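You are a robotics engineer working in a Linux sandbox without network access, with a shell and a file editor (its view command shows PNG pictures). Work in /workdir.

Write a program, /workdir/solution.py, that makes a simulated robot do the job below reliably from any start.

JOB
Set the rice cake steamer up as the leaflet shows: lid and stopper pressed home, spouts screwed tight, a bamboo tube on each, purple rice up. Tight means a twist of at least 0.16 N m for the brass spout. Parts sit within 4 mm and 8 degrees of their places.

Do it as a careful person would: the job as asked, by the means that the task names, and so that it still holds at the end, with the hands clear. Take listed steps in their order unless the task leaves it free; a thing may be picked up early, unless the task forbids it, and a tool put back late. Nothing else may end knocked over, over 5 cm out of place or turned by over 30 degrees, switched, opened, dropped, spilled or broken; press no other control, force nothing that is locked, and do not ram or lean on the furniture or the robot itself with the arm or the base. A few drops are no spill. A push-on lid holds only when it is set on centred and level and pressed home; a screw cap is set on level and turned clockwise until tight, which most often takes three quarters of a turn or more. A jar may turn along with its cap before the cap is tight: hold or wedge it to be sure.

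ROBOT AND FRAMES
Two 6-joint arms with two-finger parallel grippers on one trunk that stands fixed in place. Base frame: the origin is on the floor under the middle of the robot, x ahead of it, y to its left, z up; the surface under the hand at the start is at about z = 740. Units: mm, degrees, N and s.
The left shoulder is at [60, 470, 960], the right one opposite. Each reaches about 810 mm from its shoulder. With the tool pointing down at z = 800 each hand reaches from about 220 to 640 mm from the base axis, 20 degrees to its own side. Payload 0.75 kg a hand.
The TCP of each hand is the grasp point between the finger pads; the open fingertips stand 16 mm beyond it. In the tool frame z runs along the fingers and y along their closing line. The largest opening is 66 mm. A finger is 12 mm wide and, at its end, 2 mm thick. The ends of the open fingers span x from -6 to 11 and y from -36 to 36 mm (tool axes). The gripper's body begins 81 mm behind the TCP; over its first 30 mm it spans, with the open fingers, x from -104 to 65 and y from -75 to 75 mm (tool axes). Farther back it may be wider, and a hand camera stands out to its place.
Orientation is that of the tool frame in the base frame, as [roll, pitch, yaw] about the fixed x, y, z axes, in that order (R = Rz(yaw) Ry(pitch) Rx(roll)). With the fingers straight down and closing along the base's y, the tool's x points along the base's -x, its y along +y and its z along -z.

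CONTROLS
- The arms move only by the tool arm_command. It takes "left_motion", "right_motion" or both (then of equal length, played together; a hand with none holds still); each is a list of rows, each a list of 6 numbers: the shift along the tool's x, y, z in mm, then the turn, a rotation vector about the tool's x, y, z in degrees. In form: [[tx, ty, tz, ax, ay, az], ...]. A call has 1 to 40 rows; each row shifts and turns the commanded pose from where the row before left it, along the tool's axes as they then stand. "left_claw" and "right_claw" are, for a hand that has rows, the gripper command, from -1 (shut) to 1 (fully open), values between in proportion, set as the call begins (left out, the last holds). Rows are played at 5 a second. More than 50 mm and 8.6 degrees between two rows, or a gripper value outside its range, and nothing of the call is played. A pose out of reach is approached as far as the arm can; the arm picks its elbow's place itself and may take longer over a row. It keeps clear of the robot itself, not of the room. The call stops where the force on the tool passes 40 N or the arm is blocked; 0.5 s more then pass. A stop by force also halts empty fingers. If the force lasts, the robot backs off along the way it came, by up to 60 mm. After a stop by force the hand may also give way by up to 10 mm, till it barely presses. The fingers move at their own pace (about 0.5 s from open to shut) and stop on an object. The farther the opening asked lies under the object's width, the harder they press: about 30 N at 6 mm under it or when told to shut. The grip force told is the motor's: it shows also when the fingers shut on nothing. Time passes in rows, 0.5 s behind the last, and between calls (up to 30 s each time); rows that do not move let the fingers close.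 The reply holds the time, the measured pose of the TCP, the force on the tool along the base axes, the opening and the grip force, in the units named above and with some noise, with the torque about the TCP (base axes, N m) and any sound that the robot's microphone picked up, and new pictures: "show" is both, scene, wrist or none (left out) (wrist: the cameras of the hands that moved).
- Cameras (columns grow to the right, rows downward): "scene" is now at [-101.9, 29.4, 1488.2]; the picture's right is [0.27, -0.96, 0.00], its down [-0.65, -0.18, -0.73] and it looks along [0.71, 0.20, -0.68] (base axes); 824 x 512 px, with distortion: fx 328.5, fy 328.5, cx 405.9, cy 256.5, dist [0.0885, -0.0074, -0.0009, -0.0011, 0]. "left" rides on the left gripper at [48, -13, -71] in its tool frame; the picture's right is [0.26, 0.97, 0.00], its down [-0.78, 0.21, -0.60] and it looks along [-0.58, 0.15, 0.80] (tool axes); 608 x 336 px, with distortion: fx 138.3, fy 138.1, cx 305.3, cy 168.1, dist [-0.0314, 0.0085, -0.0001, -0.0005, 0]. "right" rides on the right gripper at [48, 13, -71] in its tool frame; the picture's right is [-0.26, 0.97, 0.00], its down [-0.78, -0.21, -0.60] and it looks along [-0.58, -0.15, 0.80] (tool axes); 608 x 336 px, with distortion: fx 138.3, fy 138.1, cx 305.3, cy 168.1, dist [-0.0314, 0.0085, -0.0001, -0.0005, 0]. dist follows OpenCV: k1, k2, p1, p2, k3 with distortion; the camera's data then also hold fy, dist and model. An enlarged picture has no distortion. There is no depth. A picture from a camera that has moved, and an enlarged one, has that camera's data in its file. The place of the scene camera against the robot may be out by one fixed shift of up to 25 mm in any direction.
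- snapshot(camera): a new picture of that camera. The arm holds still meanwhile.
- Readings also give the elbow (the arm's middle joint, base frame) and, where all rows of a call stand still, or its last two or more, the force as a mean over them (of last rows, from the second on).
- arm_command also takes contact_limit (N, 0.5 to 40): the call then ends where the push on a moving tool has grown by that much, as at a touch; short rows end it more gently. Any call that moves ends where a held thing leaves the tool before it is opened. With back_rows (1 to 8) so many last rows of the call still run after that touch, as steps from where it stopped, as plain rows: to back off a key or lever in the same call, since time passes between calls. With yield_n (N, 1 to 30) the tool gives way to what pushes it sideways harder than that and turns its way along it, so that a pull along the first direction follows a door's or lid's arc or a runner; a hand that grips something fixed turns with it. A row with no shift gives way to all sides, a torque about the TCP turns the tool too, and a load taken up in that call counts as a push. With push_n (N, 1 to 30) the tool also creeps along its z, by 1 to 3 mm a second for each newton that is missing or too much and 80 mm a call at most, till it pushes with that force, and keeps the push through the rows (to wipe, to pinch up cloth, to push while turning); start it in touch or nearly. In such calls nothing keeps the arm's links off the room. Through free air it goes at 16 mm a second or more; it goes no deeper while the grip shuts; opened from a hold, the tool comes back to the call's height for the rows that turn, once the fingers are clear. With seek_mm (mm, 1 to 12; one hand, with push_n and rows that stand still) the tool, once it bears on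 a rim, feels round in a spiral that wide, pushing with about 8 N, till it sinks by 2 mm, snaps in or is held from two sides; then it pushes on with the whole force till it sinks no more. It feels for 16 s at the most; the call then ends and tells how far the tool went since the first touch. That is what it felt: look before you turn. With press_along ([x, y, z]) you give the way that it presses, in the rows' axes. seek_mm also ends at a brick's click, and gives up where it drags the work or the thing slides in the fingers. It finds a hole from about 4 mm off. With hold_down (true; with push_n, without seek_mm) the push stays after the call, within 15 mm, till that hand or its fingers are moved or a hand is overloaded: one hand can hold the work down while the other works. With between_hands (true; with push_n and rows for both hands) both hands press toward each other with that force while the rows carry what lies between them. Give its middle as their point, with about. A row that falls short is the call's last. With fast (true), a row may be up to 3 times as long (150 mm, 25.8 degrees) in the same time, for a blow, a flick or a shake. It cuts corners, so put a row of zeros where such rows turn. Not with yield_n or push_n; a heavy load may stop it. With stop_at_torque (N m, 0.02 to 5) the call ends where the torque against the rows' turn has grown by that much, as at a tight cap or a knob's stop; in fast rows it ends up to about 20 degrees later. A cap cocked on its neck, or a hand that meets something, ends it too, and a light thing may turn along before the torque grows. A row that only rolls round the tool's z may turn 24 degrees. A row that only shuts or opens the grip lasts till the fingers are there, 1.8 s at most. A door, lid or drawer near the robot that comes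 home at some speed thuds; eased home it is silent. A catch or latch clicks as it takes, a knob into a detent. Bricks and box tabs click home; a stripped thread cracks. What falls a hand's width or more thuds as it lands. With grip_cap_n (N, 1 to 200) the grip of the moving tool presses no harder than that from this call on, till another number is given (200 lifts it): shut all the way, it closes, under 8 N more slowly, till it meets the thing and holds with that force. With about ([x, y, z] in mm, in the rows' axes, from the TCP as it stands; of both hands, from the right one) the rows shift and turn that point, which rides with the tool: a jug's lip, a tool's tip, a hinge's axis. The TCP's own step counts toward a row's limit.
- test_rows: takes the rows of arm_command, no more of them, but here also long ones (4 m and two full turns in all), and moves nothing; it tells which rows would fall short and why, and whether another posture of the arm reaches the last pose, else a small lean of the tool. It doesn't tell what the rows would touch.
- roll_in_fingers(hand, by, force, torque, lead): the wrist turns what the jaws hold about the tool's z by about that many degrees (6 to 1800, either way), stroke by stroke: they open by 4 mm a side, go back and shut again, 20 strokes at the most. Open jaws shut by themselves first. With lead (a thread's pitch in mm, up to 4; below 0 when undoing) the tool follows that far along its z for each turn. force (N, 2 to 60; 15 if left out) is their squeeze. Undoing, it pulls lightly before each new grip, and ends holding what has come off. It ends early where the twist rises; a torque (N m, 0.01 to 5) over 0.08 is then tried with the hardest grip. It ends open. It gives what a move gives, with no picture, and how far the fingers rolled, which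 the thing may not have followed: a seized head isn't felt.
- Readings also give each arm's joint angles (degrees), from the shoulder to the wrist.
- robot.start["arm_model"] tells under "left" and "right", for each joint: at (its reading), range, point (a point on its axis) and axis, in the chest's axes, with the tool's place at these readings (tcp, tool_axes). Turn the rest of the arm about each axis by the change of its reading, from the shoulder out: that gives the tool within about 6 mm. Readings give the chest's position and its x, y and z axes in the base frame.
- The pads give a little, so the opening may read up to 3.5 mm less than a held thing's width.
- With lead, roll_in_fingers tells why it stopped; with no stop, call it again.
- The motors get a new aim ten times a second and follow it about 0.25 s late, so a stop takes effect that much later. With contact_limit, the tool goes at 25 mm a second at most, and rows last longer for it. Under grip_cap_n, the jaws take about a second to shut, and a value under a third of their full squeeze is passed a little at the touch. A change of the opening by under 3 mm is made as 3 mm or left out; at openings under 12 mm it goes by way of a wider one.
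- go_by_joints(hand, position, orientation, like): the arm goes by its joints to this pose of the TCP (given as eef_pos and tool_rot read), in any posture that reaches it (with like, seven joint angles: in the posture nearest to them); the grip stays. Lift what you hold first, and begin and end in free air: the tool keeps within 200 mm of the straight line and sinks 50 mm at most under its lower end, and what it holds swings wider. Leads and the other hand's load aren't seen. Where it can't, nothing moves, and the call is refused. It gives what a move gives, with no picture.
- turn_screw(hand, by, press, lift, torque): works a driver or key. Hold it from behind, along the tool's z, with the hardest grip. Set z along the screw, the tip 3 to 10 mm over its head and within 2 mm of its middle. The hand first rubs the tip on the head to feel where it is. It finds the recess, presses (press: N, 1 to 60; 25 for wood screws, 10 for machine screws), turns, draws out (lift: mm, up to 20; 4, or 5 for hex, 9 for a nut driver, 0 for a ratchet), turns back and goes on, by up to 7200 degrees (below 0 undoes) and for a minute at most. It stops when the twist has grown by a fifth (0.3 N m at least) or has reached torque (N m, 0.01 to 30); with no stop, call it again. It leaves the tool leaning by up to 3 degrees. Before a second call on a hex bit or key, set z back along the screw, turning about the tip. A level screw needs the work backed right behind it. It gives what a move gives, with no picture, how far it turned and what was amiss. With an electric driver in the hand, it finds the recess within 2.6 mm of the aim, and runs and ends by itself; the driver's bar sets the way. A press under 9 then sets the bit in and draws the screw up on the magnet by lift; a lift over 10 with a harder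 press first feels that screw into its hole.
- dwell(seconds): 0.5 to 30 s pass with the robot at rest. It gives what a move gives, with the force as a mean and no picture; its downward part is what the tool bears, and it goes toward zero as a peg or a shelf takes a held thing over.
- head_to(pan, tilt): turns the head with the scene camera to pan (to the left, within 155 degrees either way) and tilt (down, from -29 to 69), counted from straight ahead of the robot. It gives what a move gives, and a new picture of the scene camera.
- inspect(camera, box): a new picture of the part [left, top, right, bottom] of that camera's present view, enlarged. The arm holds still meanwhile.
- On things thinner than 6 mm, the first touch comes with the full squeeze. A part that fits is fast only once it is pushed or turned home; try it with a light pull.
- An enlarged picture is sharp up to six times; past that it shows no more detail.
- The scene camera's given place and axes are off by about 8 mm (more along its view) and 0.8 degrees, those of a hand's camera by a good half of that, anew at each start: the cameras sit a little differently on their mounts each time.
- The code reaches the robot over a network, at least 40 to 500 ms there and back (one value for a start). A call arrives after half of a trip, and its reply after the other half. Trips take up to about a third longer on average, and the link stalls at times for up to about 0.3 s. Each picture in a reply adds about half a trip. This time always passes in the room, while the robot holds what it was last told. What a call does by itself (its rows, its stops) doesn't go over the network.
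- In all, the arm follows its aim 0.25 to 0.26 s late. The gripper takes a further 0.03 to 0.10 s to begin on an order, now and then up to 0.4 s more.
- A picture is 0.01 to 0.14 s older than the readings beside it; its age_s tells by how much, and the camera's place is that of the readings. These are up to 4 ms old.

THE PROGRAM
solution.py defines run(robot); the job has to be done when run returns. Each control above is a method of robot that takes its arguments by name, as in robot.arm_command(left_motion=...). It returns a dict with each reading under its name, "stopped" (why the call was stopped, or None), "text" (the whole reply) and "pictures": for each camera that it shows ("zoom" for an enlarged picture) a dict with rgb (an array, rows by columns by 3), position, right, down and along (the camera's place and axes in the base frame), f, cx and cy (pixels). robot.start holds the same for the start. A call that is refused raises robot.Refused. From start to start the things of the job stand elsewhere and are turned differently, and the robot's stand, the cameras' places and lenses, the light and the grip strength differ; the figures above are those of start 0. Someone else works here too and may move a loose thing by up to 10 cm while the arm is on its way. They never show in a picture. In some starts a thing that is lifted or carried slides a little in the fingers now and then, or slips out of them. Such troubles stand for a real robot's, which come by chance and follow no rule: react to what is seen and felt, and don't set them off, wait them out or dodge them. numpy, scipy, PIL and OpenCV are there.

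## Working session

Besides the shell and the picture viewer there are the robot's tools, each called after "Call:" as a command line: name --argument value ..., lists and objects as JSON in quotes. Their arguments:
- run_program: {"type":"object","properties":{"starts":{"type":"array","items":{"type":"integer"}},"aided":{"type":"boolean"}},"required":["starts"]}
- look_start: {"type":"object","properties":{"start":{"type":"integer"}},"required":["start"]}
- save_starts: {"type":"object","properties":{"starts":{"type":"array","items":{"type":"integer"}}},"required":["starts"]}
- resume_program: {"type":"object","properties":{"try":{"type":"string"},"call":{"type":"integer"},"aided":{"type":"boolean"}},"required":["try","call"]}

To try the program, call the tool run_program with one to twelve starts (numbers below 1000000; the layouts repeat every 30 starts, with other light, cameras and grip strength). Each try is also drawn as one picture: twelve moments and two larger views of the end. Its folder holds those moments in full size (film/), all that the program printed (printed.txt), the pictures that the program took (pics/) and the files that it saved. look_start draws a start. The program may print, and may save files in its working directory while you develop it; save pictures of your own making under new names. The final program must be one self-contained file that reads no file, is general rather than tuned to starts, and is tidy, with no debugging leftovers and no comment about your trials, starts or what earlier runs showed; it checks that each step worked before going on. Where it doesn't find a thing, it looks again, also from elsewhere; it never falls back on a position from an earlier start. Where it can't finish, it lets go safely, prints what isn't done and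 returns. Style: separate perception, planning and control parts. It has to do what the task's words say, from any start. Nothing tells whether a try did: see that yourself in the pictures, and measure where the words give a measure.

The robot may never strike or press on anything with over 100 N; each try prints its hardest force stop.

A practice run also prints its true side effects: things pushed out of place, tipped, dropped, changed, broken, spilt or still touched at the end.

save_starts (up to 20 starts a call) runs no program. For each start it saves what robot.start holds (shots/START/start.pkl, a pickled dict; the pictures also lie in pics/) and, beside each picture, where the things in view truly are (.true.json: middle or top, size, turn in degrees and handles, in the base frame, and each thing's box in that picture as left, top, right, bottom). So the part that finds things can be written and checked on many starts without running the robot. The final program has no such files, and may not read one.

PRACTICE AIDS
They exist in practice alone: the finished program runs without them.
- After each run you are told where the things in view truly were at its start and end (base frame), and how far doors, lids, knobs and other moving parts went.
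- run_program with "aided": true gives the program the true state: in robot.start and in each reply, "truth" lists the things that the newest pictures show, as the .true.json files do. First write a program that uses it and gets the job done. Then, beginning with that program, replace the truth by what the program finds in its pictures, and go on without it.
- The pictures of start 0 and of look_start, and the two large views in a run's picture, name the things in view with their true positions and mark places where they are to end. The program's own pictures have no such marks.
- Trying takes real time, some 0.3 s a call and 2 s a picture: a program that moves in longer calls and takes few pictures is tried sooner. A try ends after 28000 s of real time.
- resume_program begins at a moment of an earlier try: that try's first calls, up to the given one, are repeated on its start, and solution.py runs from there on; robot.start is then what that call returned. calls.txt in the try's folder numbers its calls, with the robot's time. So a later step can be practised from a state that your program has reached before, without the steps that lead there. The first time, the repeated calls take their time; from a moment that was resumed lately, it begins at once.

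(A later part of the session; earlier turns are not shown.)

View /workdir/runs/020_start95/film.png

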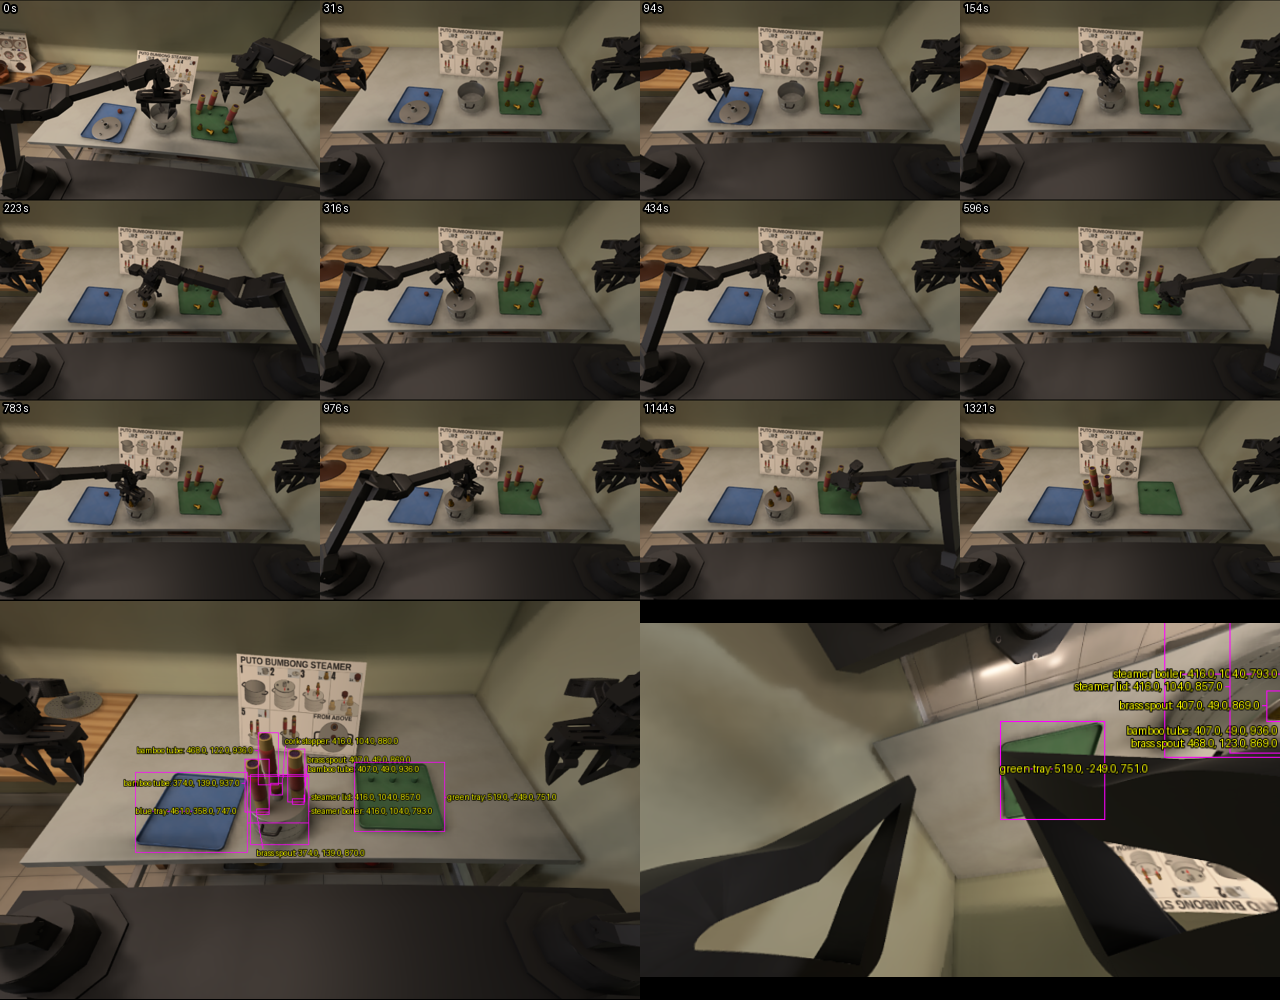

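```bash
cd /workdir; grep -v -e ' match ' -e ' follow ' -e '   vs ' -e CHECKPOINT runs/020_start95/debug.txt | cut -c1-210 | head -230
```

```text
[27 88s] STOCK blu[464,359,746]l1 gre[522,-252,750]l0 boi[478,39,793]l0 lid[407,364,765]l1 lea[725,67,871]l0 tub[516,-346,819]l1 tub[584,-182,819]l0 tub[635,-262,819]l1 spo[435,-229,758]l101 spo[459,-178,764]l0
[27 88s] STEP real 112 blu[464,359,746]l1 gre[522,-252,750]l0 boi[478,39,793]l0 lid[407,364,765]l1 lea[725,67,871]l0 tub[516,-346,819]l1 tub[584,-182,819]l0 tub[635,-262,819]l1 spo[435,-229,758]l101 spo[459,-17
[27 88s] TAKE left lid [407.08 364.29 765.21] cost 6.0 pitch 15 roll 0 h 22.75 aux False
[36 110s] TOOK gap 27.0
[38 113s] HOLD [ 3.6 -0.1  7.7] axis [-0.26 -0.   -0.96]
[42 123s] HOLD [ 3.6 -0.2  7.7] axis [-0.27  0.   -0.96]
[49 132s] BROUGHT [-0.3  0.1 12.6] lean 0.6 q [-46.  46.  55.   0.  63.  -1.]
[50 135s] LOWERED to 3.0 [-0.   0.4  3.8] F [-2.4  2.2 -1.9]
[50 135s] INSERTED [-0.   0.4  3.8]
[51 137s]  press [ -0.  -0. -12.] l [479.7  37.4 870.4] err [-0.5  0.  -1.1] [-0.1  0.1  0.1] F [ 2.9 -2.3 16. ] T [-0.29  0.14 -0.02] gap 27.0 33.3
[52 139s]    reply: heard: snap
[52 139s]  press [ -0.  -0. -18.] l [479.4  37.4 869.7] err [-0.3  0.  -0.8] [-0.1 -0.1  0.1] F [ 8.5 -8.1 23.6] T [-0.16  0.35 -0.11] gap 27.0 33.3
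[54 142s] SEAT lid [-0.6  0.4  1.5] lean 0.3
[56 144s] STEP real 177 blu[465,358,746]l1 gre[522,-253,750]l0 boi[479,38,793]l0 lid[479,38,857]l0F lea[726,66,871]l0 tub[516,-346,819]l0 tub[585,-183,819]l0 tub[635,-263,819]l0 spo[436,-230,758]l101 spo[459,-1
[56 144s] TAKE left lid [479.15  38.09 857.06] cost 4.0 pitch 15 roll 0 h 22.75 aux True
[63 159s] TOOK gap 27.0
[68 171s] STEP real 204 blu[465,358,746]l1 gre[522,-253,750]l0 boi[421,92,793]l0 lid[421,92,857]l0F lea[726,66,871]l0 tub[516,-346,819]l0 tub[584,-183,819]l0 tub[635,-263,819]l0 spo[436,-230,758]l101 spo[459,-1
[69 177s] TAKE right spout [ 458.95 -178.2   763.86] cost 2.2 pitch 20 roll 0 h 25 aux False
[77 198s] TOOK gap 19.8
[79 200s] HOLD [4.  0.1 5.8] axis [-0.33  0.   -0.94]
[83 210s] HOLD [4.  0.1 6. ] axis [-0.33  0.   -0.94]
[85 216s] BROUGHT [0.8 0.7 6.1] lean 0.3 q [59. 47. 51.  1. 62. -2.]
[86 218s] LOWERED to -1 [-0.2  0.2  1.4] F [-1.8 -1.  -1.1]
[90 231s] STEP real 268 blu[465,359,746]l0 gre[523,-252,750]l0 boi[421,92,793]l0 lid[421,93,857]l0F lea[726,67,871]l0 tub[517,-345,819]l0 tub[585,-181,819]l0 tub[636,-262,819]l0 spo[437,-229,757]l101 spo[376,67
[90 231s] TAKE left spout [376.07  67.14 869.38] cost 3.8 pitch 0 roll 0 h 9 aux False
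[98 250s] TOOK gap 28.8
[100 253s] HOLD [2.5 0.  7.5] axis [-0.   -0.01 -1.  ]
[104 262s] HOLD [2.5 0.  7.5] axis [-0.   -0.01 -1.  ]
[113 274s] BROUGHT [ 0.5  0.3 16. ] lean 0.1 q [-40.  43.  58.  -0.  79.  -1.]
[114 277s] LOWERED to 5 [ 0.2 -0.2  5.2] F [-1.7  0.1 -1.8]
[114 277s] INSERTED [ 0.2 -0.2  5.2]
[116 284s] ROLL -159.8 False l [467.2 123.3 871.5]  F [-0.7  0.2 -0.5] T [ 0.    0.   -0.02] gap 40.7 0.1
[119 290s]  press [-0. -0. -4.] l [467.6 123.1 871.3] err [-0.1  0.   0.1] [ 0.  -0.1 -0. ] F [ 3.4 -1.  12.1] T [0.06 0.04 0.  ] gap 27.7 33.0
[121 302s] ROLL 159.7 False l [466.4 122.1 869. ]  F [ 3.2 -2.6  9.3] T [ 0.24 -0.08  0.08] gap 27.7 33.4
[125 316s] ROLL -160.0 False l [467.5 123.9 870.1]  F [-2.8  1.2  0. ] T [-0.06 -0.05 -0.03] gap 40.7 0.2
[128 322s]  press [-0. -0. -5.] l [467.6 123.6 870. ] err [-0.1 -0.   0.1] [-0.  0.  0.] F [-0.5  1.3  5.1] T [-0.11 -0.23  0.03] gap 27.7 33.6
[130 332s] ROLL 159.6 False l [466.7 122.4 867.5]  F [ 1.  -0.6  4.5] T [ 0.06 -0.23  0.06] gap 27.7 33.6
[134 346s] ROLL -159.7 False l [467.8 123.4 868.9]  F [-0.3  0.1 -0.5] T [0.   0.06 0.  ] gap 40.7 0.1
[140 354s]  press [-0. -0. -6.] l [467.4 124.2 868.5] err [ 0.  -0.1  0.1] [0.  0.  0.1] F [-1.9  2.3  7.8] T [-0.07 -0.18  0.06] gap 28.1 33.1
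[142 361s]    reply: stopped in row 5 (left hand): the torque grew by the amount asked; the commanded pose is now the measured one
[142 361s] ROLL 34.3 True l [469.5 119.4 866.1]  F [-0.5  0.6  3.9] T [-0.16  0.12 -0.02] gap 27.7 33.1
[143 363s] TIGHTEN 35.3 lag 1.00 l [469.4 119.4 866.2]  F [-2.   0.2  0. ] T [ 0.03 -0.05  0.04] gap 27.7 32.9
[144 364s] TIGHTEN 37.1 lag 1.23 l [469.3 119.4 866.2]  F [-0.6  0.5  0.9] T [ 0.   -0.11  0.05] gap 27.7 32.9
[145 366s] TIGHTEN 39.1 lag 1.21 l [469.3 119.4 866.2]  F [-0.1  0.5  0.7] T [ 0.05 -0.25  0.07] gap 27.7 33.2
[146 368s] TIGHTEN 41.1 lag 1.24 l [469.2 119.4 866.1]  F [ 1.7 -2.2  2.9] T [ 0.06 -0.28  0.12] gap 27.7 32.8
[147 369s] TIGHTEN 43.0 lag 1.29 l [469.1 119.3 866.2]  F [-1.3  1.   0.5] T [-0.03 -0.34  0.11] gap 27.7 33.0
[148 371s] TIGHTEN 45.0 lag 1.36 l [469.  119.3 866.2]  F [ 0.   1.2 -0.4] T [-0.02 -0.45  0.09] gap 27.7 32.4
[149 372s]    reply: stopped in row 2 (left hand): the torque grew by the amount asked; the commanded pose is now the measured one
[149 372s] ROLL 47.3 True l [469.  119.4 866.3]  F [0.5 0.  0.5] T [-0.16  0.01 -0.08] gap 27.7 32.7
[150 374s] TIGHTEN 47.9 lag 1.35 l [469.  119.4 866.3]  F [-0.4  0.6  0.2] T [-0.07 -0.05  0.07] gap 27.7 32.9
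[151 375s] TIGHTEN 49.9 lag 1.38 l [469.  119.4 866.2]  F [-0.5  0.8  1.4] T [-0.03 -0.11  0.06] gap 27.7 33.3
[152 377s] TIGHTEN 51.7 lag 1.54 l [468.9 119.2 866.2]  F [-1.2  0.1 -0.4] T [-0.09 -0.32  0.1 ] gap 27.7 32.6
[153 378s] TIGHTEN 53.8 lag 1.44 l [468.8 119.3 866.2]  F [-0.1 -2.2  1.1] T [-0.01 -0.47  0.08] gap 27.7 33.3
[154 380s] TIGHTEN 55.6 lag 1.69 l [468.7 119.2 866.1]  F [-0.7  2.2  0.7] T [-0.09 -0.42  0.11] gap 27.7 33.4
[155 382s] TIGHTEN 57.7 lag 1.59 l [468.6 119.3 866.2]  F [ 0.8 -0.6  3.1] T [ 0.03 -0.2   0.1 ] gap 27.7 33.3
[156 383s] TIGHTEN 59.5 lag 1.81 l [468.5 119.2 866.1]  F [-1.8  0.6 -0.6] T [-0.05 -0.45  0.06] gap 27.7 33.1
[157 384s]    reply: stopped in row 2 (left hand): the torque grew by the amount asked; the commanded pose is now the measured one
[157 384s] ROLL 61.8 True l [468.8 119.4 866.3]  F [ 1.  -0.5  2.4] T [-0.15  0.15 -0.11] gap 27.7 32.5
[158 386s] TIGHTEN 62.4 lag 1.43 l [468.7 119.4 866.3]  F [ 2.5 -2.3  2.3] T [ 0.03 -0.01  0.04] gap 27.7 32.7
[159 388s] TIGHTEN 64.4 lag 1.43 l [468.7 119.4 866.3]  F [-1.4  1.5 -0.6] T [ 0.   -0.08  0.08] gap 27.7 32.9
[160 389s] TIGHTEN 66.2 lag 1.55 l [468.6 119.4 866.2]  F [-0.4  0.7  1.2] T [ 0.04 -0.19  0.08] gap 27.7 32.7
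[161 391s] TIGHTEN 68.2 lag 1.56 l [468.5 119.4 866.3]  F [-1.5  1.4  1.4] T [ 0.   -0.25  0.06] gap 27.7 33.0
[162 392s] TIGHTEN 70.1 lag 1.70 l [468.5 119.4 866.2]  F [-1.7  1.1 -0.2] T [-0.03 -0.34  0.06] gap 27.7 33.1
[163 394s]    reply: stopped in row 2 (left hand): the torque grew by the amount asked; the commanded pose is now the measured one
[163 394s] ROLL 72.2 True l [468.6 119.6 866.3]  F [-0.1  0.   0.4] T [-0.22 -0.08 -0.1 ] gap 27.7 32.8
[164 395s] TIGHTEN 73.0 lag 1.26 l [468.7 119.7 866.4]  F [-0.5  0.8  0.6] T [-0.12 -0.1   0.08] gap 27.7 33.3
[165 397s] TIGHTEN 74.9 lag 1.35 l [468.6 119.7 866.3]  F [-0.8  0.6  0.5] T [-0.14 -0.23  0.09] gap 27.7 32.8
[166 398s] TIGHTEN 77.0 lag 1.25 l [468.6 119.7 866.3]  F [-0.1  0.5  0.4] T [-0.21 -0.44  0.11] gap 27.7 32.6
[167 400s] TIGHTEN 78.8 lag 1.42 l [468.5 119.7 866.2]  F [-2.5  1.6 -0.1] T [-0.24 -0.49  0.09] gap 27.7 33.1
[168 402s] TIGHTEN 80.9 lag 1.34 l [468.2 119.8 866.2]  F [ 1.  -0.8  2.6] T [-0.2  -0.46  0.09] gap 27.7 33.2
[171 412s] ROLL -160.0 False l [467.8 124.6 866.7]  F [ 1.7 -0.7 -1. ] T [ 0.02  0.08 -0.03] gap 40.7 0.0
[174 417s]  press [-0. -0. -7.] l [467.8 124.7 866.6] err [0.  0.1 0. ] [-0.1 -0.2  0.3] F [ 4.1 -2.6 16.7] T [ 0.01  0.23 -0.04] gap 28.4 33.3
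[175 419s]    reply: stopped in row 3 (left hand): the torque grew by the amount asked; the commanded pose is now the measured one
[175 419s] ROLL -146.9 True l [468.6 125.  866.2]  F [ 2.6 -1.9  2.1] T [-0.05  0.11 -0.1 ] gap 28.4 33.0
[176 420s] TIGHTEN -146.0 lag 1.09 l [468.8 125.  866.2]  F [-0.7 -0.8 -1.1] T [ 0.02 -0.08  0.07] gap 28.4 33.1
[177 422s] TIGHTEN -144.0 lag 1.11 l [468.9 125.  866.2]  F [0.1 0.3 0.1] T [ 0.06 -0.19  0.  ] gap 28.4 33.5
[178 423s] TIGHTEN -141.9 lag 1.04 l [469.  125.  866.3]  F [-2.7  2.7  0.3] T [-0.04 -0.23  0.03] gap 28.4 32.9
[179 425s] TIGHTEN -139.7 lag 0.84 l [469.1 125.1 866.2]  F [ 1.1 -1.3  0.2] T [ 0.03 -0.24  0.04] gap 28.4 32.9
[180 427s] TIGHTEN -138.0 lag 1.12 l [469.2 125.1 866.2]  F [ 0.4 -1.3 -0.1] T [ 0.05 -0.22  0.1 ] gap 28.4 33.7
[181 428s] TIGHTEN -136.1 lag 1.17 l [469.1 125.2 866.5]  F [ 0.1 -1.  -0.5] T [ 0.05 -0.28  0.05] gap 28.4 33.0
[182 430s]    reply: stopped in row 2 (left hand): the torque grew by the amount asked; the commanded pose is now the measured one
[182 430s] ROLL -133.7 True l [469.3 125.2 866.5]  F [-0.3  0.4 -0.5] T [-0.01  0.15 -0.06] gap 28.4 32.4
[183 431s] TIGHTEN -132.5 lag 0.87 l [469.3 125.2 866.5]  F [ 1.6 -1.2  0.2] T [0.06 0.   0.02] gap 28.4 32.6
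[184 433s] TIGHTEN -130.6 lag 0.91 l [469.5 125.2 866.5]  F [ 0.6 -1.3 -0.5] T [ 0.05 -0.24  0.04] gap 28.4 33.0
[185 434s] TIGHTEN -128.5 lag 0.78 l [469.6 125.2 866.5]  F [ 0.7 -1.2  1.1] T [ 0.01 -0.26  0.11] gap 28.4 33.1
[186 436s] TIGHTEN -126.6 lag 0.91 l [469.8 125.2 866.3]  F [ 0.1 -0.4 -0.2] T [ 0.01 -0.27  0.04] gap 28.4 33.2
[187 437s] TIGHTEN -124.6 lag 0.92 l [469.9 125.2 866.3]  F [-0.5 -0.1 -0.6] T [-0.03 -0.3   0.12] gap 28.4 33.0
[188 439s] TIGHTEN -122.6 lag 0.90 l [470.  125.2 866.3]  F [-3.   2.   0.4] T [-0.09 -0.38  0.07] gap 28.4 32.6
[189 440s]    reply: stopped in row 2 (left hand): the torque grew by the amount asked; the commanded pose is now the measured one
[189 440s] ROLL -120.5 True l [470.3 125.2 866.4]  F [-1.5  1.3  0.7] T [-0.1   0.06 -0.04] gap 28.4 32.9
[190 442s] TIGHTEN -119.3 lag 0.88 l [470.3 125.2 866.4]  F [-1.3  2.1 -0.8] T [ 0.   -0.06  0.05] gap 28.4 32.8
[191 444s] TIGHTEN -117.3 lag 0.85 l [470.4 124.9 866.6]  F [ 0.5 -1.6 -0.5] T [ 0.   -0.28  0.06] gap 28.4 33.0
[192 445s] TIGHTEN -115.6 lag 1.11 l [470.5 124.9 866.6]  F [-2.3  1.8  0.8] T [-0.07 -0.27  0.08] gap 28.4 33.6
[193 447s] TIGHTEN -113.5 lag 1.07 l [470.6 124.8 866.6]  F [-2.7  2.4 -0.3] T [-0.08 -0.3   0.06] gap 28.4 33.4
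[194 448s] TIGHTEN -111.5 lag 1.04 l [470.9 124.8 866.6]  F [-2.3  1.5  0.4] T [-0.08 -0.31  0.02] gap 28.4 32.7
[195 450s]    reply: stopped in row 2 (left hand): the torque grew by the amount asked; the commanded pose is now the measured one
[195 450s] ROLL -108.6 True l [471.3 124.9 866.4]  F [-0.8  1.4 -0.6] T [-0.07  0.05 -0.05] gap 28.4 33.0
[196 451s] TIGHTEN -107.8 lag 1.21 l [471.3 125.  866.4]  F [ 1.6 -1.1 -0.1] T [ 0.01 -0.01  0.05] gap 28.4 32.8
[197 453s] TIGHTEN -105.9 lag 1.31 l [471.4 124.9 866.4]  F [-0.1 -1.7 -0.3] T [ 0.02 -0.13  0.07] gap 28.4 32.7
[198 454s] TIGHTEN -104.0 lag 1.41 l [471.5 124.9 866.4]  F [ 0.4 -0.9 -0.2] T [-0.13 -0.29  0.05] gap 28.4 33.5
[199 456s] TIGHTEN -101.9 lag 1.32 l [471.6 124.8 866.4]  F [ 2.2 -1.5  2.7] T [-0.03 -0.07  0.06] gap 28.4 32.7
[200 458s] TIGHTEN -99.8 lag 1.21 l [471.7 124.8 866.4]  F [ 1.7 -2.5  1.6] T [-0.07 -0.2   0.05] gap 28.4 33.1
[203 463s] ROLL -159.6 False l [467.9 125.5 866.4]  F [ 1.5 -1.2  1. ] T [ 0.08  0.05 -0.01] gap 40.7 0.0
[208 471s]  press [-0. -0. -8.] l [468.5 125.  866.9] err [-0.1  0.1  0. ] [-0.2 -0.1  0.4] F [ 4.3 -2.8 16.4] T [-0.08  0.04 -0.05] gap 28.4 33.0
[209 473s]    reply: stopped in row 5 (left hand): the torque grew by the amount asked; the commanded pose is now the measured one
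[209 473s] ROLL -134.8 True l [470.1 125.3 866.3]  F [-3.3  0.8  0.5] T [ 0.02 -0.25 -0.03] gap 28.4 32.4
[210 475s] TIGHTEN -133.7 lag 0.91 l [470.1 125.3 866.4]  F [0.2 0.2 0.4] T [ 0.07 -0.18  0.  ] gap 28.4 33.0
[211 476s] TIGHTEN -131.5 lag 0.71 l [470.2 125.3 866.4]  F [ 0.8 -0.9  0.3] T [ 0.16 -0.21  0.06] gap 28.4 33.1
[212 478s] TIGHTEN -129.8 lag 0.94 l [470.3 125.3 866.4]  F [ 0.5 -1.2 -0.2] T [ 0.1  -0.19  0.07] gap 28.4 33.2
[213 480s] TIGHTEN -127.8 lag 0.96 l [470.5 125.4 866.4]  F [ 0.7 -0.9 -0.8] T [ 0.12 -0.21  0.07] gap 28.4 32.9
[214 481s] TIGHTEN -125.7 lag 0.87 l [470.6 125.4 866.4]  F [ 0.3 -0.9  0.1] T [ 0.1  -0.14  0.05] gap 28.4 33.0
[215 482s]    reply: stopped in row 2 (left hand): the torque grew by the amount asked; the commanded pose is now the measured one
[215 482s] ROLL -123.0 True l [470.8 125.5 866.6]  F [-1.4  1.6  1.1] T [-0.02  0.2  -0.08] gap 28.4 33.0
[216 484s] TIGHTEN -122.1 lag 1.06 l [470.9 125.5 866.6]  F [-2.2  1.7 -0.6] T [ 0.   -0.03  0.03] gap 28.4 32.8
[217 486s] TIGHTEN -120.4 lag 1.36 l [471.  125.5 866.6]  F [-2.6  2.1  0.4] T [ 0.02 -0.15  0.08] gap 28.4 33.3
[218 487s] TIGHTEN -118.3 lag 1.30 l [471.2 125.5 866.6]  F [-2.2  0.9 -0.4] T [ 0.04 -0.25  0.02] gap 28.4 32.7
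[219 489s] TIGHTEN -116.3 lag 1.27 l [471.3 125.5 866.6]  F [-1.9  1.4  0.1] T [ 0.05 -0.24  0.02] gap 28.4 32.8
[220 490s] TIGHTEN -114.2 lag 1.21 l [471.6 125.4 866.5]  F [-2.5  1.4 -0.9] T [ 0.05 -0.25  0.06] gap 28.4 32.8
[221 492s]    reply: stopped in row 2 (left hand): the torque grew by the amount asked; the commanded pose is now the measured one
[221 492s] ROLL -111.7 True l [471.9 125.3 866.5]  F [-2.3  2.2  0.1] T [-0.08 -0.05 -0.05] gap 28.4 32.8
[222 493s] TIGHTEN -110.4 lag 0.73 l [471.9 125.3 866.5]  F [ 0.2 -1.5 -0.6] T [ 0.01 -0.03  0.05] gap 28.4 33.1
[223 495s] TIGHTEN -108.2 lag 0.53 l [472.1 125.3 866.5]  F [0.6 0.1 0. ] T [ 0.07 -0.18  0.07] gap 28.4 33.6
[224 497s] TIGHTEN -106.4 lag 0.71 l [472.3 125.3 866.7]  F [0.2 0.1 0.4] T [ 0.02 -0.24  0.07] gap 28.4 32.9
[225 498s] TIGHTEN -104.6 lag 0.92 l [472.5 125.3 866.7]  F [-2.3  1.4 -0.2] T [ 0.03 -0.22  0.06] gap 28.4 32.7
[226 500s] TIGHTEN -102.5 lag 0.82 l [472.6 125.3 866.7]  F [-0.2  0.   0.6] T [-0.02 -0.23  0.06] gap 28.4 32.3
[227 501s]    reply: stopped in row 2 (left hand): the torque grew by the amount asked; the commanded pose is now the measured one
[227 501s] ROLL -99.8 True l [472.8 125.3 866.7]  F [-1.8  0.5  1. ] T [ 0.05  0.15 -0.05] gap 28.4 32.4
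[228 503s] TIGHTEN -98.9 lag 1.07 l [472.9 125.1 866.6]  F [-1.9  1.  -0.6] T [ 0.   -0.04  0.03] gap 28.4 32.8
[229 504s] TIGHTEN -96.9 lag 1.07 l [473.  125.  866.6]  F [-1.9  2.1  0.1] T [ 0.   -0.24  0.03] gap 28.4 32.9
[230 506s] TIGHTEN -94.8 lag 0.97 l [473.1 125.  866.6]  F [-1.4  0.4 -0.4] T [-0.02 -0.22  0.08] gap 28.4 33.3
[231 508s] TIGHTEN -92.8 lag 0.98 l [473.2 124.9 866.6]  F [-1.2  0.9  0.3] T [-0.03 -0.24  0.02] gap 28.4 33.2
[232 509s] TIGHTEN -90.8 lag 0.98 l [473.4 124.8 866.6]  F [-1.7  1.5  0.6] T [-0.06 -0.33  0.05] gap 28.4 33.2
[235 515s] ROLL -160.1 False l [470.1 125.6 867. ]  F [0.2 0.2 0.2] T [0.04 0.05 0.01] gap 41.4 0.0
[243 526s]  press [-0. -0. -9.] l [468.8 124.9 866.6] err [ 0.  -0.   0.1] [0.  0.  0.4] F [ 0.4 -0.7 15.9] T [-0.06 -0.02 -0.03] gap 28.1 32.5
[244 527s]    reply: stopped in row 3 (left hand): the torque grew by the amount asked; the commanded pose is now the measured one
[244 527s] ROLL -151.6 True l [469.2 125.3 866.2]  F [-2.6  0.7  0.8] T [-0.06 -0.17  0.01] gap 28.1 32.7
[245 529s] TIGHTEN -150.7 lag 1.19 l [469.2 125.3 866.2]  F [-1.4  0.1  0.6] T [ 0.11 -0.18  0.05] gap 28.1 33.3
[246 530s] TIGHTEN -148.5 lag 0.97 l [469.4 125.4 866.3]  F [-2.8  3.1  0.3] T [ 0.12 -0.19  0.08] gap 28.1 33.2
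[247 532s] TIGHTEN -146.6 lag 1.09 l [469.5 125.5 866.2]  F [ 0.4  0.2 -0.2] T [ 0.12 -0.16  0.04] gap 28.1 33.1
[248 534s] TIGHTEN -144.5 lag 0.90 l [469.6 125.6 866.3]  F [-0.3  0.1  0.5] T [ 0.07 -0.16  0.06] gap 28.1 32.8
[249 535s] TIGHTEN -142.8 lag 1.22 l [469.7 125.6 866.3]  F [ 0.  -0.5 -0.2] T [ 0.1  -0.14  0.08] gap 28.1 33.1
[250 537s]    reply: stopped in row 3 (left hand): the torque grew by the amount asked; the commanded pose is now the measured one
[250 537s] ROLL -131.1 True l [470.9 126.4 866.4]  F [-0.5  0.1  3.2] T [-0.17  0.17 -0.1 ] gap 27.7 32.9
[251 538s] TIGHTEN -130.4 lag 1.30 l [470.9 126.4 866.5]  F [-0.9 -0.1  0.6] T [ 0.01 -0.04  0.04] gap 27.7 32.5
[252 540s] TIGHTEN -128.5 lag 1.43 l [471.  126.4 866.4]  F [-2.3  1.3  1. ] T [ 0.06 -0.21  0.04] gap 27.7 32.8
[253 541s] TIGHTEN -126.6 lag 1.53 l [471.2 126.4 866.4]  F [-1.9  1.3  0.6] T [ 0.06 -0.31  0.11] gap 27.7 33.4
[254 543s] TIGHTEN -124.6 lag 1.57 l [471.4 126.3 866.4]  F [-2.1  1.6 -0.4] T [ 0.04 -0.37  0.07] gap 27.7 32.9
[255 545s] TIGHTEN -122.8 lag 1.72 l [471.4 126.3 866.3]  F [-1.3  2.1 -0.1] T [-0.03 -0.39  0.07] gap 27.7 33.2
[256 546s]    reply: stopped in row 2 (left hand): the torque grew by the amount asked; the commanded pose is now the measured one
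[256 546s] ROLL -120.2 True l [472.5 126.9 866.5]  F [-3.1  1.7 -0.5] T [-0.23 -0.13 -0.08] gap 27.7 33.5
[257 547s] TIGHTEN -119.8 lag 1.63 l [472.4 126.9 866.5]  F [ 1.6  0.3 -0.5] T [-0.06 -0.05  0.09] gap 27.7 33.2
[258 549s] TIGHTEN -117.9 lag 1.74 l [472.6 126.9 866.5]  F [ 1.3 -0.6 -0.9] T [ 0.01 -0.22  0.04] gap 27.7 32.6
[259 551s] TIGHTEN -115.7 lag 1.54 l [472.8 126.9 866.5]  F [-0.1 -1.7  0.5] T [ 0.05 -0.35  0.05] gap 27.7 33.4
[260 552s] TIGHTEN -113.9 lag 1.69 l [472.9 126.8 866.5]  F [ 0.9 -0.4  0.3] T [ 0.01 -0.31  0.05] gap 27.7 33.1
[261 554s] TIGHTEN -111.8 lag 1.66 l [472.9 126.8 866.4]  F [ 0.6 -1.   0.4] T [ 0.01 -0.35  0.07] gap 27.7 32.7
[262 555s]    reply: stopped in row 2 (left hand): the torque grew by the amount asked; the commanded pose is now the measured one
[262 555s] ROLL -109.3 True l [473.7 126.8 866.5]  F [-1.3  1.4 -1.1] T [-0.22 -0.18 -0.1 ] gap 27.7 33.0
[263 557s] TIGHTEN -108.9 lag 1.60 l [473.7 126.8 866.5]  F [ 2.1  0.1 -0.3] T [-0.06 -0.14  0.08] gap 27.7 32.9
[264 558s] TIGHTEN -107.2 lag 1.88 l [473.9 126.8 866.5]  F [ 0.5 -1.1  0.1] T [-0.02 -0.26  0.1 ] gap 27.7 32.9
[265 560s] TIGHTEN -105.2 lag 1.94 l [474.  126.7 866.5]  F [ 0.2 -0.2  0.8] T [ 0.   -0.35  0.13] gap 27.7 33.6
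[266 561s] TIGHTEN -103.3 lag 2.03 l [474.2 126.7 866.4]  F [ 1.2 -0.4  0.4] T [-0.05 -0.3   0.14] gap 27.7 32.7
[267 563s] TIGHTEN -101.4 lag 2.11 l [474.4 127.1 866.3]  F [ 0.8 -0.7  1.5] T [-0.05 -0.37  0.2 ] gap 27.7 33.0
[268 565s] TIGHTEN -99.4 lag 2.16 l [474.6 127.  866.3]  F [ 2.9 -1.4  3.6] T [-0.03 -0.23  0.2 ] gap 27.7 33.4
[269 566s] TIGHTEN -97.6 lag 2.28 l [474.7 126.9 866.2]  F [ 1.2 -2.7  4.4] T [ 0.   -0.17  0.23] gap 27.7 33.1
[270 568s] TIGHTEN -95.3 lag 2.03 l [474.9 126.7 866.4]  F [-3.6  2.6 -0.3] T [-0.23 -0.75  0.2 ] gap 27.7 32.7
[271 570s] TIGHTEN -93.8 lag 2.54 l [475.  126.4 866.4]  F [ 1.1 -1.4  2.2] T [-0.05 -0.28  0.25] gap 27.7 32.0
[272 571s] TIGHTEN -91.8 lag 2.48 l [475.5 126.7 866.4]  F [0.  1.3 0.1] T [-0.3  -0.63  0.26] gap 27.7 32.9
[275 574s] SEAT spout [0.1 0.3 0. ] lean 1.0
[276 579s] STEP real 712 blu[465,358,746]l0 gre[524,-252,750]l0 boi[422,100,793]l0 lid[422,101,857]l0F lea[727,66,871]l0 tub[517,-346,819]l0 tub[585,-182,819]l0 tub[637,-262,819]l0 spo[438,-229,757]l101 spo[473
[278 585s] TAKE right spout [ 455.72 -318.3   764.24] cost 2.8 pitch 35 roll 0 h 25 aux False
[286 606s] TOOK gap 19.8
[288 608s] HOLD [2.2 0.1 6.7] axis [-0.56  0.   -0.83]
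[292 620s] HOLD [2.4 0.  6.9] axis [-0.57  0.   -0.82]
[294 625s] BROUGHT [ 1.  -1.2  4.8] lean 0.4 q [59. 40. 70.  4. 36. -7.]
[295 628s] LOWERED to -1 [ 0.9 -0.1  1.1] F [-1.  -1.1 -0.9]
[299 640s] STEP real 774 blu[465,359,746]l0 gre[524,-252,750]l0 boi[422,101,793]l0 lid[422,101,858]l0F lea[727,67,871]l0 tub[517,-345,820]l0 tub[585,-182,819]l0 tub[636,-262,819]l0 spo[438,-229,757]l101 spo[473
[299 640s] TAKE left spout [375.49  80.48 870.14] cost 3.7 pitch 0 roll 0 h 9 aux False
[307 659s] TOOK gap 28.4
[309 662s] HOLD [ 1.9  0.  10.7] axis [-0. -0. -1.]
[311 665s] HOLD [ 2.  -0.  10.5] axis [-0. -0. -1.]
[319 678s] BROUGHT [-0.2 -0.1 13.3] lean 0.7 q [-46.  28.  85.  -1.  68.   1.]
[320 681s] LOWERED to 5 [-0.5  0.5  4.9] F [-1.5  1.1 -4.1]
[320 681s] INSERTED [-0.5  0.5  4.9]
[322 688s] ROLL -159.8 False l [376.7 138.6 876.1]  F [ 0.2 -0.3 -0.2] T [0.   0.01 0.  ] gap 41.4 0.0
[326 695s]  press [-0. -0. -4.] l [376.7 137.7 875.9] err [0. 0. 0.] [-0. -0. -0.] F [ 1.5 -1.8 10.5] T [0.06 0.1  0.01] gap 28.8 33.7
[328 708s] ROLL 159.5 False l [374.4 136.9 873.6]  F [-0.1 -0.6  4.3] T [ 0.1  -0.13  0.04] gap 28.8 32.5
[332 722s] ROLL -159.9 False l [376.1 138.8 874.4]  F [ 0.9 -1.  -0.2] T [ 0.05  0.07 -0.01] gap 41.0 0.1
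[335 727s]  press [-0. -0. -5.] l [376.1 138.6 874.5] err [-0.   0.1 -0. ] [-0.  -0.  -0.1] F [ 0.1 -0.4  8.1] T [-0.11 -0.11 -0.01] gap 28.8 33.5
[337 742s] ROLL 159.5 False l [373.9 137.6 871.5]  F [ 1.1 -2.4  6.9] T [ 0.06 -0.13  0.05] gap 28.8 32.8
[341 755s] ROLL -160.0 False l [375.4 140.1 871.2]  F [-0.4 -0.3 -0.1] T [-0.06 -0.01  0.01] gap 40.7 0.1
[346 762s]  press [-0. -0. -6.] l [376.1 138.7 871.6] err [-0.  0.  0.] [-0.1 -0.1 -0. ] F [ 0.7 -2.2 15.9] T [ 0.07  0.   -0.01] gap 28.4 33.2
[348 775s] ROLL 159.8 False l [374.6 137.4 868.7]  F [ 3.7 -2.9  7.3] T [-0.08 -0.16 -0.01] gap 28.4 32.6
[352 788s] ROLL -159.5 False l [376.1 139.7 868.6]  F [ 1.3 -0.7  0.9] T [-0.01 -0.02 -0.06] gap 41.4 0.1
[360 798s]  press [-0. -0. -7.] l [375.2 138.1 869.1] err [-0.   0.  -0.1] [ 0.1 -0.2 -0.1] F [ 1.8 -3.  13.2] T [ 0.03 -0.09  0.01] gap 28.1 33.1
[361 803s]    reply: stopped in row 14 (left hand): the torque grew by the amount asked; the commanded pose is now the measured one
[361 803s] ROLL -74.5 True l [378.2 136.1 867.4]  F [-1.8 -0.2 -0.1] T [-0.62 -0.37 -0.1 ] gap 28.1 33.0
[362 804s] TIGHTEN -74.4 lag 1.91 l [378.7 136.3 867.7]  F [-0.1  1.2  0.2] T [-0.4  -0.33  0.12] gap 27.7 33.2
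[363 806s] TIGHTEN -72.7 lag 2.17 l [380.7 138.3 867.5]  F [ 0.8  1.3 -0.8] T [-0.33 -0.43  0.17] gap 27.7 32.1
[364 808s] TIGHTEN -71.3 lag 2.74 l [381.4 139.  867.4]  F [1.1 1.  0.2] T [-0.29 -0.43  0.28] gap 27.7 32.7
[367 810s] SEAT spout [-0.   0.6  0.8] lean 0.9
[368 815s] STEP real 974 blu[465,359,746]l0 gre[524,-252,750]l0 boi[421,101,793]l0 lid[422,102,858]l1F lea[727,67,871]l0 tub[517,-345,820]l0 tub[585,-182,820]l0 tub[636,-262,819]l0 spo[438,-229,757]l101 spo[473
[370 821s] TAKE right spout [ 437.55 -228.92  757.02] cost 4.8 pitch 80 roll 0 h 25 aux False
[379 840s] TOOK gap 19.8
[381 843s] HOLD [ 3.7 -0.1 10.4] axis [-0.98  0.01 -0.19]
[385 854s] HOLD [ 3.9 -0.1  9.8] axis [-0.99  0.01 -0.17]
[387 860s] BROUGHT [ 0.8 -0.2  4.5] lean 0.7 q [  76.   49.   82. -106.   56.  133.]
[388 862s] LOWERED to -1 [0.5 0.8 0.7] F [-0.1  0.5 -1.1]
[392 875s] STEP real 1036 blu[464,359,746]l0 gre[524,-252,750]l0 boi[421,102,793]l0 lid[421,103,858]l1F lea[727,67,871]l0 tub[517,-345,820]l0 tub[585,-182,820]l0 tub[637,-262,819]l0 spo[373,85,870]l1 spo[473,12
[392 875s] TAKE left spout [372.97  85.01 869.98] cost 3.9 pitch 0 roll 0 h 9 aux False
[400 896s] TOOK gap 28.4
[402 899s] HOLD [ 2.5 -0.   9.1] axis [ 0. -0. -1.]
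[404 902s] HOLD [2.6 0.  9. ] axis [ 0.   -0.01 -1.  ]
[409 913s] BROUGHT [ 0.1 -0.2 13.4] lean 0.5 q [-50.  47.  51.  -1.  83.  -1.]
[410 916s] LOWERED to 5 [-0.1  0.5  7.1] F [-0.3  1.5 -1.5]
[410 916s] INSERTED [-0.1  0.5  7.1]
[412 923s] ROLL -159.8 False l [411.7  51.2 875.1]  F [-0.9  0.7 -0.4] T [-0.01  0.   -0.01] gap 40.7 0.1
[417 931s]  press [-0. -0. -4.] l [411.9  50.8 876. ] err [-0.2 -0.   0. ] [-0.2 -0.2  0. ] F [ 5.4 -6.4 13. ] T [ 0.02  0.14 -0.06] gap 28.4 32.9
[419 943s] ROLL 159.7 False l [409.1  50.4 873.5]  F [-1.1  0.3  7. ] T [ 0.06 -0.13  0.01] gap 28.4 33.4
[423 957s] ROLL -159.7 False l [409.7  52.2 873. ]  F [-0.8  0.9 -0.3] T [-0.03 -0.02  0.  ] gap 40.7 0.0
[428 964s]  press [-0. -0. -5.] l [410.7  51.5 874.6] err [-0.2  0.1  0.2] [0. 0. 0.] F [ 4.  -5.2 13. ] T [-0.03  0.06  0.01] gap 28.4 33.8
[430 976s] ROLL 159.6 False l [408.8  50.8 872.2]  F [ 2.5 -3.4  8. ] T [ 0.02 -0.07  0.06] gap 28.4 33.0
[434 990s] ROLL -159.8 False l [409.5  53.1 871.8]  F [-2.2  2.1  0.1] T [-0.08 -0.07 -0.01] gap 41.4 0.1
[438 996s]  press [-0. -0. -6.] l [410.1  52.  871.9] err [-0.1  0.   0. ] [-0.2 -0.2  0. ] F [ 3.6 -5.6 15.3] T [0.   0.09 0.02] gap 28.4 32.8
[440 1009s] ROLL 159.3 False l [408.   51.2 869.6]  F [ 0.9 -1.9 10.3] T [ 0.   -0.15  0.01] gap 28.4 32.6
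[444 1023s] ROLL -160.1 False l [408.6  53.5 869.6]  F [-2.9  3.5 -1.7] T [-0.09 -0.04 -0.02] gap 41.4 0.0
[452 1034s]  press [-0. -0. -7.] l [409.5  52.6 870.2] err [-0.1  0.1  0.1] [-0.3 -0.2 -0.1] F [ 4.8 -6.4 16. ] T [0.   0.07 0.08] gap 28.4 33.0
[453 1040s]    reply: stopped in row 16 (left hand): the torque grew by the amount asked; the commanded pose is now the measured one
[453 1040s] ROLL -54.5 True l [413.7  50.2 869.7]  F [-1.9  2.   2.1] T [-0.33  0.   -0.15] gap 28.4 33.1
[454 1041s] TIGHTEN -54.4 lag 1.90 l [413.7  50.2 869.6]  F [-1.1  1.7 -0.1] T [-0.11 -0.11  0.17] gap 28.4 32.8
[455 1043s] TIGHTEN -52.7 lag 2.19 l [413.7  50.1 869.6]  F [-1.5  2.2  0.2] T [-0.09 -0.06  0.16] gap 28.4 33.0
```

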